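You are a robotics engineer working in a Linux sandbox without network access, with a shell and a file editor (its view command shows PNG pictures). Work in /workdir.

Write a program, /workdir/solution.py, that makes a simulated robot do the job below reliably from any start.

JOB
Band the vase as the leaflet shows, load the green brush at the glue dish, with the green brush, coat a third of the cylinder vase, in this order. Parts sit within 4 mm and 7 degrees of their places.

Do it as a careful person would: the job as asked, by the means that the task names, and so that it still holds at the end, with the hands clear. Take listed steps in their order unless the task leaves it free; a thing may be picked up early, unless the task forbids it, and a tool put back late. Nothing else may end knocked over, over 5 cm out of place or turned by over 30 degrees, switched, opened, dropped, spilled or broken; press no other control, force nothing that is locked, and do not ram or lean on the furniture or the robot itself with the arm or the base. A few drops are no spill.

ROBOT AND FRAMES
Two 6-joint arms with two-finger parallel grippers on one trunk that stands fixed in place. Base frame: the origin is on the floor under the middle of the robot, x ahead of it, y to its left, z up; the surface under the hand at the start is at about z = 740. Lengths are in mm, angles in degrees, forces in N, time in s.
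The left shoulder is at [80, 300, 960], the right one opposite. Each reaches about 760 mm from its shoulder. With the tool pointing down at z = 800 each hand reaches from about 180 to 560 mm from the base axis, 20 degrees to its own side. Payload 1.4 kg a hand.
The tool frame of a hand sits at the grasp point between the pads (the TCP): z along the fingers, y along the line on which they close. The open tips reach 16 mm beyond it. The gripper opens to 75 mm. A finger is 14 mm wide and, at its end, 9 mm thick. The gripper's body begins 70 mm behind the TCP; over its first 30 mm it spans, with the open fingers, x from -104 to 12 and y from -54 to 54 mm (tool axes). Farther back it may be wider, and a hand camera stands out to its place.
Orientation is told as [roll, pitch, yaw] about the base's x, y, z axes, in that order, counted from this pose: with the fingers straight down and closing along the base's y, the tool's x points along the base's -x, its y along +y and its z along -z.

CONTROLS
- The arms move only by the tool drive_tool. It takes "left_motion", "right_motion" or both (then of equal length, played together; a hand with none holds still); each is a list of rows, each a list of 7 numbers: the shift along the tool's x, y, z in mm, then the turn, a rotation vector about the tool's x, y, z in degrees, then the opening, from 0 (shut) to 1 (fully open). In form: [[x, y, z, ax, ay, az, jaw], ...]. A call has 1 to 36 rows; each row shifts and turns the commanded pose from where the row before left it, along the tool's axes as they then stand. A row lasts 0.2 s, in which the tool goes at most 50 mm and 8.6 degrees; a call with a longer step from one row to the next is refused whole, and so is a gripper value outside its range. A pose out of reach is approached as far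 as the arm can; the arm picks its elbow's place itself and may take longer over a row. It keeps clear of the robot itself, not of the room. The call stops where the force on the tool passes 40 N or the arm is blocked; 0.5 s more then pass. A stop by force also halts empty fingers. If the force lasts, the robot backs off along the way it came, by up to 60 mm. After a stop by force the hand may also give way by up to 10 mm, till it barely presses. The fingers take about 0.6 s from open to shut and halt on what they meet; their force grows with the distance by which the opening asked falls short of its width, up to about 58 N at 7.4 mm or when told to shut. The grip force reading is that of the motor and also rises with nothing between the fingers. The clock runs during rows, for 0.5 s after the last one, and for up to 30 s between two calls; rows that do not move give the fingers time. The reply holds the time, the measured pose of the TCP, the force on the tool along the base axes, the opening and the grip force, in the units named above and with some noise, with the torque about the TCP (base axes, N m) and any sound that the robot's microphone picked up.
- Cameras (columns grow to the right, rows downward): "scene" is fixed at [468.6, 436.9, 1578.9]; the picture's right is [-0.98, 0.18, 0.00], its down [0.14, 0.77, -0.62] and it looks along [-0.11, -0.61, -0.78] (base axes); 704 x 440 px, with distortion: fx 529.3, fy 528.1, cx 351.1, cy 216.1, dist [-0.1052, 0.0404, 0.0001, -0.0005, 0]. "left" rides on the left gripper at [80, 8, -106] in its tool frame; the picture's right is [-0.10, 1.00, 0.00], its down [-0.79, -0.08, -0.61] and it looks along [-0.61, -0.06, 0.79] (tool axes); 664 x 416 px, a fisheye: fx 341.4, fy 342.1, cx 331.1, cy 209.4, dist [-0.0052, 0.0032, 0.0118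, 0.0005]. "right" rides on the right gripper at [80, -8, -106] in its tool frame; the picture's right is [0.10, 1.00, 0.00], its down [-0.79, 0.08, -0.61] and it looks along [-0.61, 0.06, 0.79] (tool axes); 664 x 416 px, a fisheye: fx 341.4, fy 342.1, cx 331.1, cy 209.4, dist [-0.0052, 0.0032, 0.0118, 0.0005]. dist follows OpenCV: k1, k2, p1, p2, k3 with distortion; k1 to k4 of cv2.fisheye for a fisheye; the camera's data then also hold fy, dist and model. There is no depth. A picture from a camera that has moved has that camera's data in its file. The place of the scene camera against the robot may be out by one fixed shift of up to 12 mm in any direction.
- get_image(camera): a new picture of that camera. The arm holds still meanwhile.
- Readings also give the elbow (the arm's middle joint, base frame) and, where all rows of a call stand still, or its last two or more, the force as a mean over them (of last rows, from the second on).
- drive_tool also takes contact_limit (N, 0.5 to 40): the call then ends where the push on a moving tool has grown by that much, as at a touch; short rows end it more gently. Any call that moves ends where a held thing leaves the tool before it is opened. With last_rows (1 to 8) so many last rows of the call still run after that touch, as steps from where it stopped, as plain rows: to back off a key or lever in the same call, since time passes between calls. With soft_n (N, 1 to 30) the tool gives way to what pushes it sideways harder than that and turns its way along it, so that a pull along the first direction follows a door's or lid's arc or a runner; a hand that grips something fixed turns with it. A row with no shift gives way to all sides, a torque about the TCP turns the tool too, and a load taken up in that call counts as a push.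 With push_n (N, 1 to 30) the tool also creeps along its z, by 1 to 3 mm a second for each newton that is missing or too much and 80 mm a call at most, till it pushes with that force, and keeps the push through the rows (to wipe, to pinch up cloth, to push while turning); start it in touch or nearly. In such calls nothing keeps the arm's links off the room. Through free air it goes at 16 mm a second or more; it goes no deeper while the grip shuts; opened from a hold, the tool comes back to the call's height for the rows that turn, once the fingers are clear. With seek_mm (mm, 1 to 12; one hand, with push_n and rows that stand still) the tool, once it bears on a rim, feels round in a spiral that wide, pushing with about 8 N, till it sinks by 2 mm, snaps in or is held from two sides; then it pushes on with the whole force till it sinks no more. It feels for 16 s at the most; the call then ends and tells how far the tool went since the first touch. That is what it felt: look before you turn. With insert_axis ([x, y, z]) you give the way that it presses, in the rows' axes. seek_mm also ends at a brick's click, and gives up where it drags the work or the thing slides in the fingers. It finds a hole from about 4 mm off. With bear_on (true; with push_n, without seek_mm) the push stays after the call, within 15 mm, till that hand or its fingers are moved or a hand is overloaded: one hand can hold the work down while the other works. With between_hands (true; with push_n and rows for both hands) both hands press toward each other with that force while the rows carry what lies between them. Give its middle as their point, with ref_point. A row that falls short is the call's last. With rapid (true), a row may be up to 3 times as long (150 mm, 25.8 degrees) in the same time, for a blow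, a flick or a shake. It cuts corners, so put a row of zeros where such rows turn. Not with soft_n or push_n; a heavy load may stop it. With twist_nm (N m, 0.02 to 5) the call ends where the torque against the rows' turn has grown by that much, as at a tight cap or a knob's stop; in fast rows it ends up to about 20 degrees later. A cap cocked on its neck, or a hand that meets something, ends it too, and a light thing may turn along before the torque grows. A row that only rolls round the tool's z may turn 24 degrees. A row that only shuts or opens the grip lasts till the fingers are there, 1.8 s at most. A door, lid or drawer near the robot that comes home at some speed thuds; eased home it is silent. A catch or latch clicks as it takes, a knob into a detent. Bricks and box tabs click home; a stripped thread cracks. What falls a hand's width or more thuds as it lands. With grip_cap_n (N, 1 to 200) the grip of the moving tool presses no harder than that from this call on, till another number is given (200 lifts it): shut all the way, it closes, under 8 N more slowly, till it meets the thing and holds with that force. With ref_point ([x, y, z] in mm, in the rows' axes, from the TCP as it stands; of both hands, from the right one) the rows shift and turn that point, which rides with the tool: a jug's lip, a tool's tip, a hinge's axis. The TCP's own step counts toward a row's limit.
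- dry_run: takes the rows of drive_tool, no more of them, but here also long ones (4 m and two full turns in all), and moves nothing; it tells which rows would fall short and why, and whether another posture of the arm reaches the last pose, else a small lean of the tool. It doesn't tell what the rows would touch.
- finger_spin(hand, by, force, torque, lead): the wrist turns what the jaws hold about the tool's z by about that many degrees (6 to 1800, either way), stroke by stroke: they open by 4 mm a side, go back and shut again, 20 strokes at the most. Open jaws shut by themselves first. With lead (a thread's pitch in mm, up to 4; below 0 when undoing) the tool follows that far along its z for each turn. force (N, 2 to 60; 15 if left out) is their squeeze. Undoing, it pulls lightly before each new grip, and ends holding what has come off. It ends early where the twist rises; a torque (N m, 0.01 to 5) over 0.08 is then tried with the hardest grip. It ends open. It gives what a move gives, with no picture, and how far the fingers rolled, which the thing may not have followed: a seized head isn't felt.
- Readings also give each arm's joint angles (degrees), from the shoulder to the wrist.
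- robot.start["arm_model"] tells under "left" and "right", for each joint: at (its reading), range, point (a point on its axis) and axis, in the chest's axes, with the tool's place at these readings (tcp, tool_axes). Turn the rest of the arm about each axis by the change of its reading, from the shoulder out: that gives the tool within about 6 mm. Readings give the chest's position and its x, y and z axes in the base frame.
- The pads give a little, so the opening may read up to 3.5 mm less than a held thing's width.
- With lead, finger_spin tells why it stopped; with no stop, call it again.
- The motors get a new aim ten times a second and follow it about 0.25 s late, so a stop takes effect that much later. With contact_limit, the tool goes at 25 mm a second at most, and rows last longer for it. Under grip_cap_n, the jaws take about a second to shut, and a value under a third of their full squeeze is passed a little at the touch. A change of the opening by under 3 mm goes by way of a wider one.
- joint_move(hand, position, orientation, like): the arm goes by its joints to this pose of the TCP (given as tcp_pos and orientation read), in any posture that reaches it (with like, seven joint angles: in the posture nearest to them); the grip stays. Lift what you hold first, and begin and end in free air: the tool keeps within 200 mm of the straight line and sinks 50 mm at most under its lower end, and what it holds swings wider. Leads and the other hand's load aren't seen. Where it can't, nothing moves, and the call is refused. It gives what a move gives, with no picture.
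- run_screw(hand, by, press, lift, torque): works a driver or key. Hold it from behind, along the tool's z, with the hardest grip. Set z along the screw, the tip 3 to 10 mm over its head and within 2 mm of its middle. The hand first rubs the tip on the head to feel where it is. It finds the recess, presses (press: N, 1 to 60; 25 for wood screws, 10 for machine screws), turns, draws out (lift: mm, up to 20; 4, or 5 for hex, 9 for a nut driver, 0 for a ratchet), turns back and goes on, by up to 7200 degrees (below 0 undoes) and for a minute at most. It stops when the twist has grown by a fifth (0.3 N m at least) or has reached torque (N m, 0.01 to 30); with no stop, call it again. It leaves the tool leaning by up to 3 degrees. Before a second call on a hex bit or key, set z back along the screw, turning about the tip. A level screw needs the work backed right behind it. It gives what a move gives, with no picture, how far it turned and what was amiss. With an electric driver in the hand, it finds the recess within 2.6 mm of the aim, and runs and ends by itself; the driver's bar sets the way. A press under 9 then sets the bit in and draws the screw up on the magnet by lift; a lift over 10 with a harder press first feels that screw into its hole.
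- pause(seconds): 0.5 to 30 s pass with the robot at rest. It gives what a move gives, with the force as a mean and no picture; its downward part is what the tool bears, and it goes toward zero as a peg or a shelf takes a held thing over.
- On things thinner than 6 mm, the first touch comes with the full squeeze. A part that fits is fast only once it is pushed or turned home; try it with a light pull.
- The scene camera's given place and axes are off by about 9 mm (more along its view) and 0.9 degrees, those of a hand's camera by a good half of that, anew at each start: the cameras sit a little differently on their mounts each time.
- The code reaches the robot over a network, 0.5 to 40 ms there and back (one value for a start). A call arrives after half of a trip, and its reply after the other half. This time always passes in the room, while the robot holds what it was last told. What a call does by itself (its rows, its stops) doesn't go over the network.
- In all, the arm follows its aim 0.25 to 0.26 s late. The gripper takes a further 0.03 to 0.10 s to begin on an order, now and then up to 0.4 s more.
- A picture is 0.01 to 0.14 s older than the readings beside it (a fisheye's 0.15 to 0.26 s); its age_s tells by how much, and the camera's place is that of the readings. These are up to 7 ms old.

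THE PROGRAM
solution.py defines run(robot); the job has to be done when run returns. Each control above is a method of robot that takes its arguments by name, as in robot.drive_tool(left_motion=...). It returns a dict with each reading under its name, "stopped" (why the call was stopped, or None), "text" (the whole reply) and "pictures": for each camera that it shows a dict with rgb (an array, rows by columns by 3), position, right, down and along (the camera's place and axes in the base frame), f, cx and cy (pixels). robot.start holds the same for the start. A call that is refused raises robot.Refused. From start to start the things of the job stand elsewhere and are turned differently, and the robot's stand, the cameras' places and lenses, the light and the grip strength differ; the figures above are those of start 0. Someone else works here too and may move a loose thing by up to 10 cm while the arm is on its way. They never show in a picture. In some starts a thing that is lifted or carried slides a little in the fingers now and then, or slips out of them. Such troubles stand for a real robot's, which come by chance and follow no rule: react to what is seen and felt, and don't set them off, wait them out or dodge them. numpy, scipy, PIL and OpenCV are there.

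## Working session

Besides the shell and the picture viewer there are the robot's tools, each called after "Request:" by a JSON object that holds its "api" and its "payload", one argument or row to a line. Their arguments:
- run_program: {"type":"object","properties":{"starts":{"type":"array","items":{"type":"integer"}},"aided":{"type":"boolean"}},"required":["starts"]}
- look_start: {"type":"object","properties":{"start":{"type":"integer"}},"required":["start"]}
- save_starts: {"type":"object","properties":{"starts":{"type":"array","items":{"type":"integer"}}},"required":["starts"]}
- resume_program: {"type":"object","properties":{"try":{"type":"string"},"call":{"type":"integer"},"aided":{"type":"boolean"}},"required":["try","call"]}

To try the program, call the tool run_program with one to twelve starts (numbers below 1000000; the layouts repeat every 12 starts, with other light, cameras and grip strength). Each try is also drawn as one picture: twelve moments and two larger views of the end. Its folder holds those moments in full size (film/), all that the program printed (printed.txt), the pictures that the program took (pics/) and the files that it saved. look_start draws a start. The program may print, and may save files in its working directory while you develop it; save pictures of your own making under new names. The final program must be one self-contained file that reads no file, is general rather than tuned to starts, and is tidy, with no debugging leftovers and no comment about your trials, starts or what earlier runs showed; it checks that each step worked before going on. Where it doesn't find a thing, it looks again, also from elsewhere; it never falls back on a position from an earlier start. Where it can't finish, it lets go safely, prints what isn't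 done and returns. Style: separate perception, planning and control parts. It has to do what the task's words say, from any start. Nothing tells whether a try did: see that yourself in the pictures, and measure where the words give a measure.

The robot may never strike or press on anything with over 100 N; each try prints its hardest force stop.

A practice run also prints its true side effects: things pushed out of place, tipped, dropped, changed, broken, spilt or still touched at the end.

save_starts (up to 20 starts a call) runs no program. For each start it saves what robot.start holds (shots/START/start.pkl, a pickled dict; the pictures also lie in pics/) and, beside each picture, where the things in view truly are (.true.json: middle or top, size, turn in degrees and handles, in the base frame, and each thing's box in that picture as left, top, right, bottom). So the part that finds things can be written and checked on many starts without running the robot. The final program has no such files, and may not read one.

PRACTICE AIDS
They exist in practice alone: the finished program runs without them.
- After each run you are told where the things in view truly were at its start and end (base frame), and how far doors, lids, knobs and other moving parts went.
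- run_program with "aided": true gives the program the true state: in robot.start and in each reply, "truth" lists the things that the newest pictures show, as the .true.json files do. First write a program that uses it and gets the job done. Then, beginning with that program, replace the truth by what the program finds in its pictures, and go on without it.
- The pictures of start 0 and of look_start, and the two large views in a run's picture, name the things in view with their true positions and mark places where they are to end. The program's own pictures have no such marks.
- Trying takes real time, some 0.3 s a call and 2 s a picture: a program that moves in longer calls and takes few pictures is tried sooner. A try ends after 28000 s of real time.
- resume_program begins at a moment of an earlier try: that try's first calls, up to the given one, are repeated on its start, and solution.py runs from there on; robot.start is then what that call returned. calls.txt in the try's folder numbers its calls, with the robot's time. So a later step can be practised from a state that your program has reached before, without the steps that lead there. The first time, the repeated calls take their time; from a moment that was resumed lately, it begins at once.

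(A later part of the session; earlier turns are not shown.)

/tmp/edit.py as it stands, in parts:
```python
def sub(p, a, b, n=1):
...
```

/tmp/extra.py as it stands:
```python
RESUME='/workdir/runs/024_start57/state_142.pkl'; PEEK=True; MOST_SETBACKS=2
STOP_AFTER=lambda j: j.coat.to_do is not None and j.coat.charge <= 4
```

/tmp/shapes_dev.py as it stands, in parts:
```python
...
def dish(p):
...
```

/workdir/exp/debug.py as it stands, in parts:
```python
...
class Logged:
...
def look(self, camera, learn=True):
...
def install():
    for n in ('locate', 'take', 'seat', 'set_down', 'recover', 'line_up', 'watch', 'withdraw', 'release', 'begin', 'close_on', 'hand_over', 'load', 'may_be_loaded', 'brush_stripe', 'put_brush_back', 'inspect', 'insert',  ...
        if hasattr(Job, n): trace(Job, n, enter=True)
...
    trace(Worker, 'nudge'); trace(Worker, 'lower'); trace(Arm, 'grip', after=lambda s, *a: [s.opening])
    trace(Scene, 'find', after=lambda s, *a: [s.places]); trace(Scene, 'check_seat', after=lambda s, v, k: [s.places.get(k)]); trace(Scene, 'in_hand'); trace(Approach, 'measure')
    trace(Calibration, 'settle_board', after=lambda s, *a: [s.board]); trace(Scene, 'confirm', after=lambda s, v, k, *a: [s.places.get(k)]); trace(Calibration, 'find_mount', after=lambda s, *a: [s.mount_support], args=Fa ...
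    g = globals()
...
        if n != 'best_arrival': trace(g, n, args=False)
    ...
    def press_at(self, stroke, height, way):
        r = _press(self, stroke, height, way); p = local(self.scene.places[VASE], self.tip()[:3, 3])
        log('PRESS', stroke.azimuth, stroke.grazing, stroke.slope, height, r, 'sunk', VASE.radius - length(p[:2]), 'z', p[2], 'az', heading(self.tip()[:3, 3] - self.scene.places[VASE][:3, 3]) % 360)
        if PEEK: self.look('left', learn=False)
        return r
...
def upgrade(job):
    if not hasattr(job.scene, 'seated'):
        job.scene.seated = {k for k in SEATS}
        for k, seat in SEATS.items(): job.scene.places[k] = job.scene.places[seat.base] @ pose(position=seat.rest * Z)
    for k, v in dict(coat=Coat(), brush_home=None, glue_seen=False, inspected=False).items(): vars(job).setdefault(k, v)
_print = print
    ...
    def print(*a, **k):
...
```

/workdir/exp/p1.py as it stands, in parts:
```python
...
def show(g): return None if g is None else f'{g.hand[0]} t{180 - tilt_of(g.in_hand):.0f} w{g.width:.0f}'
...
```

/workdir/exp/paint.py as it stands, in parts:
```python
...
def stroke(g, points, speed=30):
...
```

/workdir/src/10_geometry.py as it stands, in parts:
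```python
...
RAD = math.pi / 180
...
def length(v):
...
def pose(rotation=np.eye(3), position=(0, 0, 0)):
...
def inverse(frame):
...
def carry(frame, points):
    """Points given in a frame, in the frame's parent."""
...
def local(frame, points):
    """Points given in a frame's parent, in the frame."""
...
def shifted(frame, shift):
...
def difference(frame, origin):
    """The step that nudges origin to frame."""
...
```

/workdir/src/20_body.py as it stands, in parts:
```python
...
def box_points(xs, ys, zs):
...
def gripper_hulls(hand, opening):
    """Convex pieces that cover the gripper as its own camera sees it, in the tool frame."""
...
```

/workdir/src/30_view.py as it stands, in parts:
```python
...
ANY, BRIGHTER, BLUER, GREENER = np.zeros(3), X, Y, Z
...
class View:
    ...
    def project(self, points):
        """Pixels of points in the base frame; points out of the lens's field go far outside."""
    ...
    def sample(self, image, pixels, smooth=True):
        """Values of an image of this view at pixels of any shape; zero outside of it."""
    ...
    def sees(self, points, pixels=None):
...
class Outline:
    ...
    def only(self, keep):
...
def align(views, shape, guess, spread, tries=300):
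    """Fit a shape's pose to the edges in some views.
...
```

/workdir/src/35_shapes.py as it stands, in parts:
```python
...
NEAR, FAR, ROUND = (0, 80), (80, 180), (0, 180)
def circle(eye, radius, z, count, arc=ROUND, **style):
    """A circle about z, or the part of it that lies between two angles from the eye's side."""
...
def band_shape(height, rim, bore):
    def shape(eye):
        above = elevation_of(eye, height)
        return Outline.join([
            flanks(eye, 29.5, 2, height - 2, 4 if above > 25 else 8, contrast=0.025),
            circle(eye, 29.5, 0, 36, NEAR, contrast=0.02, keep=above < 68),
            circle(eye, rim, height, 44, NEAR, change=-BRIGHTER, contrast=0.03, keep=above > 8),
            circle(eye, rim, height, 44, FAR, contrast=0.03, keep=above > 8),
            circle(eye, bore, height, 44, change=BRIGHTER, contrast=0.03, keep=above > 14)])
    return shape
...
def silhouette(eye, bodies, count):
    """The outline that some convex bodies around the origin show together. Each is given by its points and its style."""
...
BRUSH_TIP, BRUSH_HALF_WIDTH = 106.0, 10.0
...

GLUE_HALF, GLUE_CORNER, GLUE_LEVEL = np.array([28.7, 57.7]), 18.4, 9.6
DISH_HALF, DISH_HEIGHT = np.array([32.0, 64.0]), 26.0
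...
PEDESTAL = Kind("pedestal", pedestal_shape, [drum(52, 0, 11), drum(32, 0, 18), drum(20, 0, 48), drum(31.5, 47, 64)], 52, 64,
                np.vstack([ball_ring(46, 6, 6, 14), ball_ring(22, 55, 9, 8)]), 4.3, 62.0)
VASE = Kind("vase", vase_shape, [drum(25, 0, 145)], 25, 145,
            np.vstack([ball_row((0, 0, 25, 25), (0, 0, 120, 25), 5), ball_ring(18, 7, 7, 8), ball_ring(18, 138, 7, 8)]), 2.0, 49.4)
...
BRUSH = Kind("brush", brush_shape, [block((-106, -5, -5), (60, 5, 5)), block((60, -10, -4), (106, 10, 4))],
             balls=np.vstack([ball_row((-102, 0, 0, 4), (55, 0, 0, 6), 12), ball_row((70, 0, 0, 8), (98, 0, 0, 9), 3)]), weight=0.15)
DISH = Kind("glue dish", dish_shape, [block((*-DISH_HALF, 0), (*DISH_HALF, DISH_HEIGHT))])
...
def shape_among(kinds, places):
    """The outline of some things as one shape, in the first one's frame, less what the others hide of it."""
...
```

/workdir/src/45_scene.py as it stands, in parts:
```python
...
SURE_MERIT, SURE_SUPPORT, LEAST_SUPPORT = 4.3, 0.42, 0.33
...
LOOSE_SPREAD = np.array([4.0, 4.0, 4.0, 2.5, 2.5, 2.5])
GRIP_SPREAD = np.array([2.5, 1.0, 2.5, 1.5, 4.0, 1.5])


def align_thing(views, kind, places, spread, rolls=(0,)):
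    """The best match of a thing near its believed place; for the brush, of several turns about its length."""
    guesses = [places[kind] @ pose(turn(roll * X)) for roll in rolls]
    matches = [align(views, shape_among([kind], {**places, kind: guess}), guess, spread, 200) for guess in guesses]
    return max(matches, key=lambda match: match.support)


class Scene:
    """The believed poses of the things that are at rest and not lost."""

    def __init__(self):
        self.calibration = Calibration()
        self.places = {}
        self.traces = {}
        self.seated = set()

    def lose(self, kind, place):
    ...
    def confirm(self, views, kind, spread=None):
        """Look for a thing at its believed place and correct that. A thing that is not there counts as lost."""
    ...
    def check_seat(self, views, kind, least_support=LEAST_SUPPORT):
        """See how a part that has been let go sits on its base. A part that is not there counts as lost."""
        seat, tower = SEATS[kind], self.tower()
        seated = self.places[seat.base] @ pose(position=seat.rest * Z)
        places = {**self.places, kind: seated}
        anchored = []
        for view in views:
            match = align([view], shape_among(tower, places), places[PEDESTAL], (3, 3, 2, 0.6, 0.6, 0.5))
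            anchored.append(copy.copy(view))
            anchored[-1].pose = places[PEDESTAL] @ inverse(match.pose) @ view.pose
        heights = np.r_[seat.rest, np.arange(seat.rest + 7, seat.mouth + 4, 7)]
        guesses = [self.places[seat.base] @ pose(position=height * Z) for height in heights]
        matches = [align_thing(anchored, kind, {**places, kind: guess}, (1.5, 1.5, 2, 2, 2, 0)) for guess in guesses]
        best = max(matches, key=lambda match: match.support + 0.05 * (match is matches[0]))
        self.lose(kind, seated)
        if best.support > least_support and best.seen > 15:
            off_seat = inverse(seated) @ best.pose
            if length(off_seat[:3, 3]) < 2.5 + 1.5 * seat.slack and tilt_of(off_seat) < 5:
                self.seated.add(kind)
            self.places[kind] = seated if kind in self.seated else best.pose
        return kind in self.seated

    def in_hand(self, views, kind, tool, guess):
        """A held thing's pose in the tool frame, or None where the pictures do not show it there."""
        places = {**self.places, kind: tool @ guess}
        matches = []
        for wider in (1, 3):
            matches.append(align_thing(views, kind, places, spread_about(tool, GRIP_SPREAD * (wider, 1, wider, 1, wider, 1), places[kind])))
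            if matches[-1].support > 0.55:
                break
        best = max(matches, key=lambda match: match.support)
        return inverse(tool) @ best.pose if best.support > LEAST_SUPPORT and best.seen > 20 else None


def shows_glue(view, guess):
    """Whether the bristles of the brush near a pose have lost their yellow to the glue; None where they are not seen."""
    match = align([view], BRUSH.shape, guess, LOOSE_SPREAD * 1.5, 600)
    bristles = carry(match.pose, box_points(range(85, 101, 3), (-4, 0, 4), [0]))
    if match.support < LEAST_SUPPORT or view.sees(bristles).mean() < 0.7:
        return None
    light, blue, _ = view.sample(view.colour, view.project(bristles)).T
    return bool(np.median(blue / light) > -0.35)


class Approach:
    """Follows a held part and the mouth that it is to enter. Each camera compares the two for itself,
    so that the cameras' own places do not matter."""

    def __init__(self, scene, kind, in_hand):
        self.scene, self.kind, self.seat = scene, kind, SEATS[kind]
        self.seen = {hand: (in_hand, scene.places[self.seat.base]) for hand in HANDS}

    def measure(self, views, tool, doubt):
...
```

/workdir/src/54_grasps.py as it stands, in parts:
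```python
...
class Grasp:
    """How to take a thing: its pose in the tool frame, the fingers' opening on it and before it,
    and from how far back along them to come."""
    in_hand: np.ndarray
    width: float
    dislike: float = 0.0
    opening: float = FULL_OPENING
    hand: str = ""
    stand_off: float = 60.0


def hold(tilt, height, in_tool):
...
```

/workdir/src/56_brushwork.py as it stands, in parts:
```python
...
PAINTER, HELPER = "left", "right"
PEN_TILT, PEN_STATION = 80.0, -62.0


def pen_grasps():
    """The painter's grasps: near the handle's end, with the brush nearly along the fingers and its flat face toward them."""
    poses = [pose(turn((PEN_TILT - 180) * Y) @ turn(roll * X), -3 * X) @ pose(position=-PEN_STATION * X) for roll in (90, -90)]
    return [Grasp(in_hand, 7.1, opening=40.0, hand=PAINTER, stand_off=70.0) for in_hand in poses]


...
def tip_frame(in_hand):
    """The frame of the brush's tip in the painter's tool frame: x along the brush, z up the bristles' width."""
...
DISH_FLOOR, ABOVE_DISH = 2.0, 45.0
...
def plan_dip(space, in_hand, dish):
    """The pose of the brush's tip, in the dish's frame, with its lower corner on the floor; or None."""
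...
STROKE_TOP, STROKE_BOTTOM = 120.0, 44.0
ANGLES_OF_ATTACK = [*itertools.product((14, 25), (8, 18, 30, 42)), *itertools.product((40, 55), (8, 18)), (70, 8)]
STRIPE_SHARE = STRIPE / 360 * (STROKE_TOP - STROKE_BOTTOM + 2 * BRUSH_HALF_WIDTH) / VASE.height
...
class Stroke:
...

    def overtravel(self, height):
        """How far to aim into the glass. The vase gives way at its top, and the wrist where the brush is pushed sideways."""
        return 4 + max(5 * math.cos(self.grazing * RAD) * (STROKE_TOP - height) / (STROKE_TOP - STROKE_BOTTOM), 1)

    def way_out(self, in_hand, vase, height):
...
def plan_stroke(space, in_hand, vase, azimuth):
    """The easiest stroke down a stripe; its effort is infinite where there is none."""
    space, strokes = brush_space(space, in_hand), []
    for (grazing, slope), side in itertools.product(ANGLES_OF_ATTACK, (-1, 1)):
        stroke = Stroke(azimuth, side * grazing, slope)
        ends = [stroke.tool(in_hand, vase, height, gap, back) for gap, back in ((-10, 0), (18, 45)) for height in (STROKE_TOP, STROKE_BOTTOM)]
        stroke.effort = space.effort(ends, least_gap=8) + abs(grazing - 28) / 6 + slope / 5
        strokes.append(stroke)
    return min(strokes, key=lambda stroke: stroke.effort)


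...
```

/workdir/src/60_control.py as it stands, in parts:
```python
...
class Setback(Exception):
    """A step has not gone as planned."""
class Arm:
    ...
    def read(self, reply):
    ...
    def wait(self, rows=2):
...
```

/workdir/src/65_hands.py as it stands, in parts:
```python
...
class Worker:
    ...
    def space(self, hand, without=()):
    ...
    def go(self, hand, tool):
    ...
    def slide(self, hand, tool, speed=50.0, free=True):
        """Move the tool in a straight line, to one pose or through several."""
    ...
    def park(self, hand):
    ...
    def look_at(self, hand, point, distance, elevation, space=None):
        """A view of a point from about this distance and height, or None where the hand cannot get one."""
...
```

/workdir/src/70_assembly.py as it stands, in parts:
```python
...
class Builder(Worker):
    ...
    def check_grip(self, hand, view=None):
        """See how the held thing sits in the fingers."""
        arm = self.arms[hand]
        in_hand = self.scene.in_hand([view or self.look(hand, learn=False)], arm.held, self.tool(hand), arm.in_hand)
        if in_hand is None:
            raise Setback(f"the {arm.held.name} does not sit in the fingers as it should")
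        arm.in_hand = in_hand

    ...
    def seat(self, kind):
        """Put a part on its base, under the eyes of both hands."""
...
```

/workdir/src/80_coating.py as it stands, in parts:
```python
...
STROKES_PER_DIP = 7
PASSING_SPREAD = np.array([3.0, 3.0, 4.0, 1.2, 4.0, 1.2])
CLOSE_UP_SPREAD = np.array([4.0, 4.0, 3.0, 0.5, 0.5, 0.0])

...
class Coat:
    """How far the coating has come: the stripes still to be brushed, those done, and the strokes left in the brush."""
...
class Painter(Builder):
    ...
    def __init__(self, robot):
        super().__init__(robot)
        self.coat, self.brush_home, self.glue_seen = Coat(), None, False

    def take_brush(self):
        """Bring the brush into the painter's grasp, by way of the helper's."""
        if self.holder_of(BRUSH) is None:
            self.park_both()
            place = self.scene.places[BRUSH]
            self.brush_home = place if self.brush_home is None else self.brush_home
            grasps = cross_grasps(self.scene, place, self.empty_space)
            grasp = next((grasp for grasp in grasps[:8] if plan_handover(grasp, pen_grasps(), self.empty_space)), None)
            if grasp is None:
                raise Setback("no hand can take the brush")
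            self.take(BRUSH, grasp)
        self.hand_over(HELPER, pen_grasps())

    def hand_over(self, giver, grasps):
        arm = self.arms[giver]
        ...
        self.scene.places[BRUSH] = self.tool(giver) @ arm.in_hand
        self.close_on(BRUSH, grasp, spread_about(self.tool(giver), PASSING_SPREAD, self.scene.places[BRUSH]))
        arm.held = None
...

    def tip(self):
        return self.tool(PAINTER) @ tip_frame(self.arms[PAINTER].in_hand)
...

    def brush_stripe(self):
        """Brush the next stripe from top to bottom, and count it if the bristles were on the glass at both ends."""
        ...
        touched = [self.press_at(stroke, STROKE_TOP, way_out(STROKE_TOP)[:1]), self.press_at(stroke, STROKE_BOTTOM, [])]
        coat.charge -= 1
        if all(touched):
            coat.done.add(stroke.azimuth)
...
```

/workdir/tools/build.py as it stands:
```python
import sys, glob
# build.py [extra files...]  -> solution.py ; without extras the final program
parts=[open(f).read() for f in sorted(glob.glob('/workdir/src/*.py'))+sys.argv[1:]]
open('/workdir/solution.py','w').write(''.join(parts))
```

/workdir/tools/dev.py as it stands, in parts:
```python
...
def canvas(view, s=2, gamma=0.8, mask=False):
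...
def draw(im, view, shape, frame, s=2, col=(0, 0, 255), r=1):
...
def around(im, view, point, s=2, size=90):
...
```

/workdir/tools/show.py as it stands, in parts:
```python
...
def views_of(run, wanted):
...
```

```bash
cd /workdir && python - <<'EOF'
exec(open('/workdir/tools/edit.py').read())
# shapes
sub('35_shapes.py', '''            circle(eye, rim, height, 44, FAR, contrast=0.03, keep=above > 8),
''', '''            circle(eye, rim, height, 44, FAR if above > 0 else NEAR, contrast=0.03),
''')
sub('35_shapes.py', '''GLUE_HALF, GLUE_CORNER''', '''def gripper_shape(hand, opening):
    """The front part of a hand's fingers as another camera sees it, in the tool frame."""
    def shape(eye):
        outline = silhouette(eye, [(hull, dict(change=BRIGHTER, contrast=0.03)) for hull in gripper_hulls(hand, opening)[:4]], 160)
        return outline.only(outline.points[:, 2] > -45)
    return shape


GLUE_HALF, GLUE_CORNER''')
# scene
p='src/45_scene.py'; s=open(p).read()
s=s.replace('''class Scene:
''','''def anchored(view, shape, frame, spread):
    """A copy of a view that is placed by how it sees a shape with a known pose, and how well that was seen."""
    match, view = align([view], shape, frame, spread, 600), copy.copy(view)
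    view.pose = frame @ inverse(match.pose) @ view.pose
    return view, match.support * (match.seen > 20)


class Scene:
''')
a=s.index("        anchored = []\n"); b=s.index("        heights = np.r_[seat.rest")
s=s[:a]+"        views = [anchored(view, shape_among(tower, places), places[PEDESTAL], (3, 3, 2, 0.6, 0.6, 0.5))[0] for view in views]\n"+s[b:]
s=s.replace("align_thing(anchored, kind,","align_thing(views, kind,")
s=s.replace("def in_hand(self, views, kind, tool, guess):","def in_hand(self, views, kind, tool, guess, spread):").replace("GRIP_SPREAD * (wider, 1, wider, 1, wider, 1)","np.multiply(spread, (wider, 1, wider, 1, wider, 1))")
s=s.replace("GRIP_SPREAD = np.array([2.5, 1.0, 2.5, 1.5, 4.0, 1.5])\n","GRIP_SPREAD = (2.5, 1.0, 2.5, 1.5, 4.0, 1.5)\n")
a=s.index("def shows_glue"); b=s.index("class Approach")
s=s[:a]+'''def shows_glue(view, brush):
    """Whether the bristles of the brush at a pose have lost their yellow to the glue; None where they are not seen."""
    bristles = carry(brush, box_points(range(87, 102, 2), (-4, 0, 4), [0]))
    if view.sees(bristles).mean() < 0.7:
        return None
    light, blue, _ = view.sample(view.colour, view.project(bristles)).T
    return bool(np.median(blue / light) > -0.35)


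'''+s[b:]
open(p,'w').write(s)
sub('54_grasps.py', '''    and from how far back along them to come."""''', '''    from how far back along them to come, and how the hand's camera may correct that pose."""''')
sub('54_grasps.py', "    stand_off: float = 60.0\n", "    stand_off: float = 60.0\n    spread: tuple = GRIP_SPREAD\n")
sub('70_assembly.py', "self.tool(hand), arm.in_hand)\n        if in_hand is None", "self.tool(hand), arm.in_hand, arm.grasp.spread)\n        if in_hand is None")
sub('56_brushwork.py', "opening=40.0, hand=PAINTER, stand_off=70.0)", "opening=40.0, hand=PAINTER, stand_off=70.0, spread=END_ON_SPREAD)")
sub('56_brushwork.py', "PEN_TILT, PEN_STATION = 80.0, -62.0\n", "PEN_TILT, PEN_STATION = 80.0, -62.0\nEND_ON_SPREAD = (2.0, 1.0, 0.1, 1.5, 3.0, 1.0)\n")
sub('56_brushwork.py', "ANGLES_OF_ATTACK = [*itertools.product((14, 25), (8, 18, 30, 42)), *itertools.product((40, 55), (8, 18)), (70, 8)]", "ANGLES_OF_ATTACK = [*itertools.product((14, 25, 36), (8, 18, 30, 42)), (50, 8), (50, 18)]")
sub('56_brushwork.py', "abs(grazing - 28) / 6 + slope / 5", "max(25 - grazing, 3 * (grazing - 25)) / 6 + slope / 5")
sub('56_brushwork.py', '''    def overtravel(self, height):
        """How far to aim into the glass. The vase gives way at its top, and the wrist where the brush is pushed sideways."""
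        return 4 + max(5 * math.cos(self.grazing * RAD) * (STROKE_TOP - height) / (STROKE_TOP - STROKE_BOTTOM), 1)
''', '''    def pressing(self, in_hand, vase, height, harder):
        """The tool's pose that presses the tip on. High up the vase gives way; lower down the wrist has to, which it does sideways."""
        sideways = 1 + 4.5 * (STROKE_TOP - height) / (STROKE_TOP - STROKE_BOTTOM) + harder
        return self.tool(in_hand, vase, height, -4 - sideways, sideways * abs(math.sin(self.grazing * RAD)))
''')
p='src/80_coating.py'; s=open(p).read()
s=s.replace("PASSING_SPREAD = np.array([3.0, 3.0, 4.0, 1.2, 4.0, 1.2])\n","PASSING_SPREAD = {HELPER: (0.5, 3.0, 4.0, 1.2, 4.0, 1.2), PAINTER: (4.0, 4.0, 4.0, 1.5, 3.0, 1.5)}\n").replace("PASSING_SPREAD, self","PASSING_SPREAD[giver], self")
s=s.replace("self.coat, self.brush_home, self.glue_seen = Coat(), None, False","self.coat, self.brush_home, self.measured_grip = Coat(), None, None")
s=s.replace("        self.hand_over(HELPER, pen_grasps())\n","        self.measured_grip, self.coat.charge = None, 0\n        self.hand_over(HELPER, pen_grasps())\n")
a=s.index("    def tip(self):"); b=s.index("    def brush_stripe")
s=s[:a]+'''    def tip(self, tool):
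        return tool @ tip_frame(self.arms[PAINTER].in_hand)

    def grip_is_known(self):
        """Whether the brush still sits as it was measured; its own hand's camera cannot tell how far it sticks out."""
        tail = -BRUSH_TIP * X
        return self.measured_grip is not None and length(carry(self.arms[PAINTER].in_hand, tail) - carry(self.measured_grip, tail)) < 4

    def measure_grip(self, view):
        """Take the brush's pose in the painter's fingers from a side view. Gives that view placed by the fingers, or None."""
        arm, tool = self.arms[PAINTER], self.tool(PAINTER)
        if view is not None:
            view, support = anchored(view, gripper_shape(PAINTER, arm.opening), tool, (5, 5, 5, 0.6, 0.6, 0.6))
            in_hand = self.scene.in_hand([view], BRUSH, tool, arm.in_hand, (3, 0.3, 5, 0.3, 2, 1)) if support > LEAST_SUPPORT else None
            if in_hand is not None:
                arm.in_hand = in_hand
                return view
        return None

    def load(self):
        """Dip the bristles to the floor of the dish. With a new grip, the helper looks on from the side."""
        arm = self.arms[PAINTER]
        tip = plan_dip(self.space(PAINTER), arm.in_hand, self.scene.places[DISH])
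        if tip is None:
            raise Setback("the brush cannot reach into the dish")

        def tool_at(height):
            return shifted(self.scene.places[DISH] @ tip, height * Z) @ inverse(tip_frame(arm.in_hand))

        self.go(PAINTER, tool_at(ABOVE_DISH))
        view = self.look(PAINTER)
        self.confirm([view], DISH)
        self.check_grip(PAINTER, view)
        watched = not self.grip_is_known()
        if watched:
            self.measure_grip(self.look_at(HELPER, carry(self.tool(PAINTER) @ arm.in_hand, 20 * X), 330, 30))
            self.check_grip(PAINTER, view)
            self.measured_grip = arm.in_hand
        for deeper in (1, 4):
            self.slide(PAINTER, [tool_at(DISH_HEIGHT + 8), tool_at(-deeper)], 40, free=False)
            arm.wait(5)
            wetted = GLUE_LEVEL - local(self.scene.places[DISH], carry(self.tip(self.tool(PAINTER)), -BRUSH_HALF_WIDTH * Z))[2]
            self.slide(PAINTER, tool_at(ABOVE_DISH), 50, free=False)
            view = self.measure_grip(self.look(HELPER)) if watched else None
            if wetted > 3 and (view is None or shows_glue(view, self.tool(PAINTER) @ arm.in_hand) is not False):
                self.coat.charge = STROKES_PER_DIP
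                return self.park(HELPER)
        raise Setback("the brush has not taken up glue")

    def press_at(self, stroke, height, way_in):
        """Slide the tip to a height on the vase and press it on. Tells whether it has pushed the glass away or is held back by it."""
        vase = self.scene.places[VASE]
        for harder in (0, 3):
            aim = stroke.pressing(self.arms[PAINTER].in_hand, vase, height, harder)
            self.slide(PAINTER, [*way_in, aim], 40, free=False)
            aimed, reached = (length(local(vase, self.tip(tool)[:3, 3])[:2]) for tool in (aim, self.tool(PAINTER)))
            if reached < VASE.radius - 1.5 or reached > aimed + 6:
                return True
            way_in = []
        return False

'''+s[b:]
s=s.replace("        coat.charge -= 1\n","        coat.charge = coat.charge - 1 if self.grip_is_known() else 0\n")
open(p,'w').write(s)
p='/workdir/exp/debug.py'
sub(p,"self.tip()[:3, 3]","self.tip(self.tool('left'))[:3, 3]",0)
sub(p,"glue_seen=False","measured_grip=None")
sub(p,"'may_be_loaded'","'measure_grip'")
EOF
cat > /tmp/t5.py <<'EOF'
__name__='m'; exec(open('/workdir/tools/show.py').read())
v,w,*rest=views_of('027',[8,7,9,12,15]); P=v.places[BRUSH]; L=v.shot['tools']['left']; S=Scene()
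a,sup=anchored(v,gripper_shape('left',7.3),L,(5,5,5,.6,.6,.6)); print(sup, difference(a.pose,v.pose))
H=S.in_hand([a],BRUSH,L,inverse(L)@P,(3,.3,5,.3,2,1)); print((inverse(L)@P)[:3,3],(inverse(L)@P)[:3,0],H[:3,3],H[:3,0], shows_glue(a,L@H))
for u in [w]+rest:
    H=S.in_hand([u],BRUSH,u.shot['tools']['left'],H,END_ON_SPREAD); print(H[:3,3],H[:3,0],'tail',carry(H,-106*X),'tip',carry(H,106*X))
s=4; im=canvas(a,s,0.45); draw(im,a,BRUSH.shape,L@H,s,(0,255,255),1.2); draw(im,a,gripper_shape('left',7.3),L,s,(0,0,255),1.5)
cv2.imwrite('/tmp/b.png',around(im,a,carry(P,-40*X),s,150)[300:950])
EOF
python /tmp/t5.py; python /tmp/t4.py; python exp/p2.py 0 1 2 3 4 5 6 7 8 9 10 11 | grep strokes | sed 's#/[0-9]*##g'
```

```text
0.5527869782349966 [-1.55  3.98 -2.46 -0.17 -0.04  0.04]
[-12.1   -1.03  63.61] [-0.16 -0.    0.99] [-14.79  -0.93  65.48] [-0.16 -0.    0.99] True
[-13.6   -1.28  65.6 ] [-0.15  0.    0.99] tail [  2.65  -1.37 -39.15] tip [-29.86  -1.2  170.35]
[-12.64  -0.82  65.56] [-0.16 -0.    0.99] tail [  3.92  -0.38 -39.14] tip [-29.19  -1.26 170.26]
[-12.3   -0.69  65.51] [-0.16 -0.    0.99] tail [  4.73  -0.36 -39.12] tip [-29.34  -1.02 170.13]
[-13.2   -0.1   65.19] [-0.19 -0.01  0.98] tail [  6.49   1.03 -38.96] tip [-32.89  -1.23 169.34]
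brush believed [564.34  52.38 936.09] true [560.0, 53.0, 936.0] vase true [513.0, -98.0, 870.0] => vase foot in this view [517.34 -98.62 797.59] eye [580.71 236.74 904.18]
   4 0.37 191 [ 512.69 -104.88  796.25] [0.22 0.37 1.14]
   10 0.35 192 [514.01 -99.71 798.38] [0.2  0.39 1.11]
brush believed [481.45  59.65 934.23] true [481.0, 62.0, 935.0] vase true [511.0, -98.0, 870.0] => vase foot in this view [ 511.45 -100.35  796.73] eye [409.35 229.86 899.01]
   4 0.52 152 [ 510.28 -101.98  796.83] [0.17 0.43 1.08]
   10 0.53 152 [ 510.2  -101.7   796.82] [0.17 0.43 1.06]
brush believed [392.9    5.22 960.14] true [394.0, 10.0, 959.0] vase true [512.0, -99.0, 870.0] => vase foot in this view [ 510.9  -103.78  798.64] eye [233.59 106.43 956.94]
   4 0.46 242 [ 514.28 -110.12  798.58] [0.17 0.37 1.32]
   10 0.46 242 [ 514.42 -110.18  798.55] [0.17 0.37 1.33]
   strokes [ 412. -244.] 20 -14 -25 -25 -25 -25 -25 -36 -36 -25 50 50 25 25 25 25 25 14 25 25 14 - - - - - - - - - - 6.4s
   strokes [465. -70.] 21 - -14 -14 -25 -25 -25 -25 -25 -25 -36 -25 50 36 25 25 14 25 25 25 25 25 14 - - - - - - - - 3.4s
   strokes [522. -77.] 20 - - -14 -25 -25 -25 -25 -25 -25 -25 -25 -36 36 25 25 25 25 25 14 14 25 14 - - - - - - - - 4.8s
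   strokes [467.  55.] 21 - - -14 -14 -25 -25 -25 -25 -25 -25 -25 -25 -36 36 25 25 25 25 25 25 25 25 14 - - - - - - - 5.6s
   strokes [ 415. -256.] 19 -14 -25 -25 -25 -25 -25 -36 -36 -25 50 50 25 25 25 25 25 14 25 14 - - - - - - - - - - - 6.7s
   strokes [429. -88.] 21 - -14 -25 -25 -25 -25 -25 -25 -25 -25 -25 50 36 25 25 25 25 25 25 25 25 14 - - - - - - - - 5.9s
   strokes [ 502. -148.] 20 - -14 -25 -25 -25 -25 -25 -25 -25 -25 -25 36 36 25 25 25 25 25 14 25 14 - - - - - - - - - 5.1s
   strokes [ 444. -157.] 20 - -14 -25 -25 -25 -25 -25 -25 -36 -25 -25 36 25 25 25 25 25 14 25 25 14 - - - - - - - - - 5.0sTraceback (most recent call last):
  File "/workdir/exp/p2.py", line 14, in <module>
    else: print('   NO HANDOVER'); pen = next(pen_grasps())
                                         ~~~~^^^^^^^^^^^^^^
TypeError: 'list' object is not an iterator
```

View /tmp/b.png

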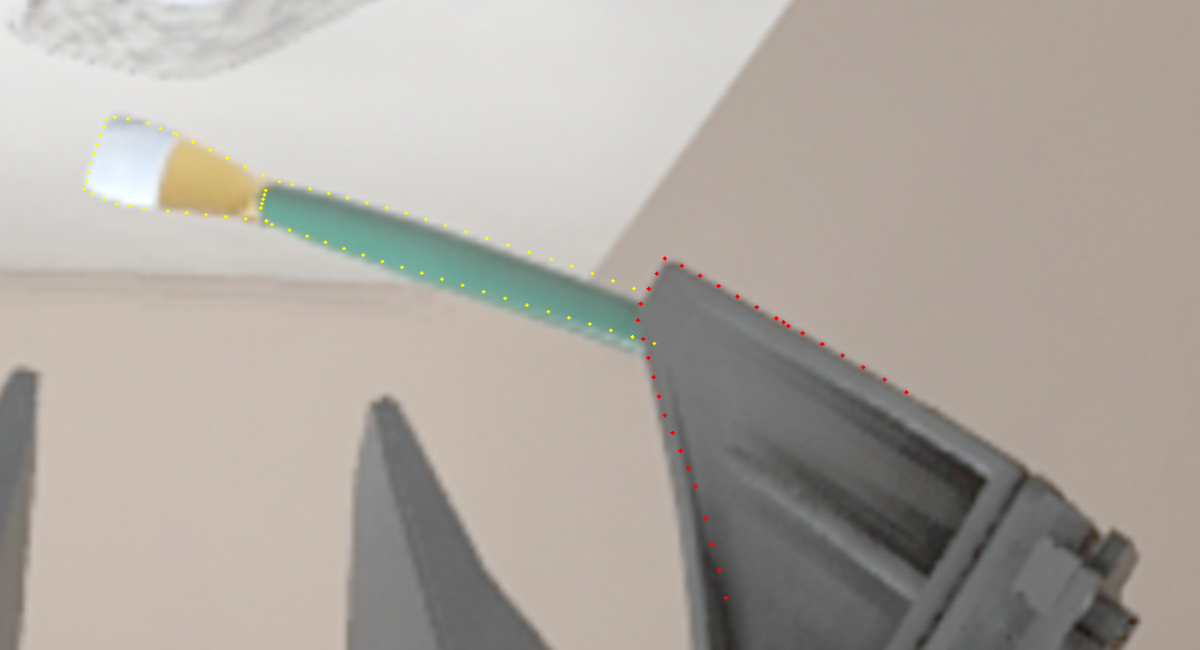

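```bash
cd /workdir && ls && wc -l src/* && cat tools/mk.sh && cat exp/debug.py
```

```text
exp
pics
runs
shots
solution.py
src
start0
tools
viz
    17 src/00_head.py
   105 src/10_geometry.py
    28 src/12_solids.py
   153 src/20_body.py
   260 src/30_view.py
   258 src/35_shapes.py
   162 src/36_search.py
   137 src/40_calibration.py
   193 src/45_scene.py
   110 src/50_room.py
    45 src/52_plans.py
   144 src/54_grasps.py
   167 src/56_brushwork.py
   153 src/60_control.py
   156 src/65_hands.py
   194 src/70_assembly.py
   168 src/80_coating.py
    96 src/90_run.py
  2546 total
#!/bin/bash
# mk.sh 'python lines to append'  -> debug solution.py
cd /workdir; printf '%s\n' "$@" > /tmp/extra.py; python tools/build.py exp/debug.py /tmp/extra.py && python -m pyflakes solution.py 2>/dev/null | head; python -c "compile(open('/workdir/solution.py').read(), 's', 'exec')"


# ---------------------------------------------------------------- debugging harness
import pickle, copyreg, os, time, functools, traceback
np.set_printoptions(precision=2, suppress=True, linewidth=220)
RESUME = None; PEEK = False; STOP_AFTER = None
class _P(pickle.Pickler):
    def persistent_id(s, o):
        if isinstance(o, Kind): return 'K' + o.name
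        if isinstance(o, Logged): return 'robot'
        if isinstance(o, type) and o.__module__ == Job.__module__: return 'C' + o.__name__
def dump(o, f):
    with open(f, 'wb') as h: _P(h).dump(o)
class Logged:
    def __init__(s, robot): s.robot = robot; s.start = robot.start; s.Refused = robot.Refused; s.count = 0; s.t = 0; s.truth = {}; s.last = robot.start; s.pics = 0
    def __getattr__(s, name):
        def call(**kw):
            r = getattr(s.robot, name)(**kw); s.count += 1; s.t = r.get('time_s', s.t); s.last = r
            for t in r.get('truth') or []: s.truth[t['name']] = t
            if r.get('stopped'): log('STOP', r['stopped'])
            if 'out of reach' in r.get('text', ''): log('SHORT', r['text'][:200].replace('\n', ' | '))
            if name == 'drive_tool' and any(w in r.get('text', '') for w in ('thud', 'sound', 'click')): log('SOUND', [l for l in r['text'].splitlines() if 'thud' in l or 'sound' in l])
            return r
        return call
import json; MOVES = open('moves.jsonl', 'w')
R = None; DEPTH = [0]; SHOTS = []; LOG = open('log.txt', 'w')
def brief(v):
    if isinstance(v, Kind): return v.name
    if isinstance(v, Stroke): return f'S{v.azimuth}/{v.grazing}/{v.slope}'
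    if isinstance(v, Match): return f'M({brief(v.pose)} s{v.support:.2f} n{v.seen})'
    if isinstance(v, View): return f'V{getattr(v, "n", "")}'
    if isinstance(v, np.ndarray) and v.shape == (4, 4): return f'<{v[0,3]:.1f},{v[1,3]:.1f},{v[2,3]:.1f} t{min(tilt_of(v), 180 - tilt_of(v)):.1f} y{heading(v[:3,0]):.0f}>'
    if isinstance(v, np.ndarray): return str(v) if v.size <= 8 else f'arr{v.shape}'
    if isinstance(v, float): return f'{v:.2f}'
    if isinstance(v, (list, tuple)): return '(' + ' '.join(map(brief, v[:8])) + ')'
    if isinstance(v, dict): return '{' + ' '.join(f'{brief(k)}:{brief(x)}' for k, x in v.items()) + '}'
    if isinstance(v, (str, int, bool, type(None), np.bool_)): return str(v)
    if isinstance(v, Grasp): return f'Grasp({v.hand} tilt{180 - tilt_of(v.in_hand):.0f} {v.in_hand[:3,3]} off{v.stand_off:.0f} open{v.opening:.0f})'
    return type(v).__name__
def log(*a): print(f'{R.count:4d} {R.t:6.1f} ' + ' ' * DEPTH[0] + ' '.join(map(brief, a)), file=LOG, flush=True)
def trace(owner, name, enter=False, after=None, args=True):
    f = getattr(owner, name) if not isinstance(owner, dict) else owner[name]
    @functools.wraps(f)
    def g(*a, **k):
        shown = [x for x in a if not isinstance(x, (Worker, Scene, Approach, Space))] if args else []
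        if enter: log('>', name, *shown)
        DEPTH[0] += 1; t = time.process_time()
        try: r = f(*a, **k)
        finally: DEPTH[0] -= 1
        t = time.process_time() - t
        if not enter or r is not None: log(name, *([] if enter else shown), '=', r, *(after(*a) if after else []), *([f'cpu{t:.1f}'] if t > 1 and not enter else []))
        return r
    owner.__setitem__(name, g) if isinstance(owner, dict) else setattr(owner, name, g)
def truth_of(*names):
    return [f"{k.split()[0][:4]}:{t['centre']}t{t['tilt']}" for k, t in R.truth.items() if any(n in k for n in names)]
_look = Worker.look
def look(self, camera, learn=True):
    v = _look(self, camera, learn); v.n = len(SHOTS)
    SHOTS.append(dict(n=R.count, cam=camera, pose=v.pose, postures={h: vars(a.posture) for h, a in self.arms.items()}, tools={h: self.tool(h) for h in HANDS}, truth=R.last.get('truth'), label='',
                      places={k.name: p for k, p in self.scene.places.items()}, held={h: (a.held.name, a.in_hand) for h, a in self.arms.items() if a.held}, board=self.calibration.board))
    log('look', camera, v, *(truth_of(*[a.held.name.split()[0] if a.held is not VASE else 'cylinder' for a in self.arms.values() if a.held], 'cylinder', 'pedestal') if R.truth and not learn else []))
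    return v
Worker.look = look
_learn = Calibration.learn
def learn(self, view):
    ok = _learn(self, view)
    if not ok: log('  (board not matched)')
    return ok
Calibration.learn = learn
def install():
    for n in ('locate', 'take', 'seat', 'set_down', 'recover', 'line_up', 'watch', 'withdraw', 'release', 'begin', 'close_on', 'hand_over', 'load', 'measure_grip', 'brush_stripe', 'put_brush_back', 'inspect', 'insert', 'back_out', 'take_brush', 'move') + tuple(globals().get('MORE', ())):
        if hasattr(Job, n): trace(Job, n, enter=True)
    for n in ('go', 'slide'): trace(Worker, n, after=lambda s, h, T, *a: ['err', difference(s.tool(h), np.reshape(T, (-1, 4, 4))[-1]), 'q', s.arms[h].joints.round()])
    trace(Worker, 'nudge'); trace(Worker, 'lower'); trace(Arm, 'grip', after=lambda s, *a: [s.opening])
    trace(Scene, 'find', after=lambda s, *a: [s.places]); trace(Scene, 'check_seat', after=lambda s, v, k: [s.places.get(k)]); trace(Scene, 'in_hand'); trace(Approach, 'measure')
    trace(Calibration, 'settle_board', after=lambda s, *a: [s.board]); trace(Scene, 'confirm', after=lambda s, v, k, *a: [s.places.get(k)]); trace(Calibration, 'find_mount', after=lambda s, *a: [s.mount_support], args=False)
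    g = globals()
    for n in ('search', 'plan_grasp', 'find_board', 'plan_handover', 'plan_dip', 'shows_glue', 'easy_stripes') + tuple(g.get('MORE_FUNCTIONS', ())):
        if n != 'best_arrival': trace(g, n, args=False)
    _press = Painter.press_at
    def press_at(self, stroke, height, way):
        r = _press(self, stroke, height, way); p = local(self.scene.places[VASE], self.tip(self.tool('left'))[:3, 3])
        log('PRESS', stroke.azimuth, stroke.grazing, stroke.slope, height, r, 'sunk', VASE.radius - length(p[:2]), 'z', p[2], 'az', heading(self.tip(self.tool('left'))[:3, 3] - self.scene.places[VASE][:3, 3]) % 360)
        if PEEK: self.look('left', learn=False)
        return r
    Painter.press_at = press_at
    _follow = Arm.follow
    def follow(self, path, speed=210.0, free=True):
        b, x = self.bias, self.extra_friction; turning = self.timed(path, speed)[1][-1]; _follow(self, path, speed, free)
        print(json.dumps(dict(n=R.count, hand=self.hand, speed=speed, free=free, held=self.held and self.held.name, **{k: np.round(v, 3).tolist() for k, v in dict(start=path[0], goal=path[-1], got=self.joints, side=self.side, turning=turning, bias=b, extra=x, command=self.command).items()})), file=MOVES, flush=True)
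    Arm.follow = follow
    _align_thing = align_thing
    def at(views, kind, *a, **k):
        m = _align_thing(views, kind, *a, **k); log('.', views, kind, m); return m
    g['align_thing'] = at
    _steps = Job.steps
    def steps(self):
        save(self); dump(self, f'state_{R.count}.pkl'); log('== state saved')
        if STOP_AFTER and STOP_AFTER(self): raise RuntimeError('stop')
        yield from _steps(self)
    Job.steps = steps
def save(job): pickle.dump((SHOTS, [], job.calibration.__dict__), open('shots.pkl', 'wb'))
def load_job(path):
    class U(pickle.Unpickler):
        def persistent_load(s, p): return R if p == 'robot' else globals()[p[1:]] if p[0] == 'C' else next(k for k in KINDS if k.name == p[1:])
    return U(open(path, 'rb')).load()
def upgrade(job):
    if not hasattr(job.scene, 'seated'):
        job.scene.seated = {k for k in SEATS}
        for k, seat in SEATS.items(): job.scene.places[k] = job.scene.places[seat.base] @ pose(position=seat.rest * Z)
    for k, v in dict(coat=Coat(), brush_home=None, measured_grip=None, inspected=False).items(): vars(job).setdefault(k, v)
_print = print
def run(robot):
    global R, print
    R = Logged(robot); install()
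    def print(*a, **k):
        if 'file' not in k: log('PRINT', *a)
        _print(*a, **k)
    job = None
    try:
        if RESUME:
            job = load_job(RESUME); upgrade(job); R.count = int(RESUME.split('_')[-1][:-4])
        else:
            job = Job(R); job.begin()
        job.work()
    except Exception:
        log(traceback.format_exc()); _print(traceback.format_exc()[-700:])
    finally:
        if job: save(job); log('END', job.scene.places); _print('sim time', R.t, 'calls', R.count, 'pics', len(SHOTS), 'cpu', round(time.process_time()))
```

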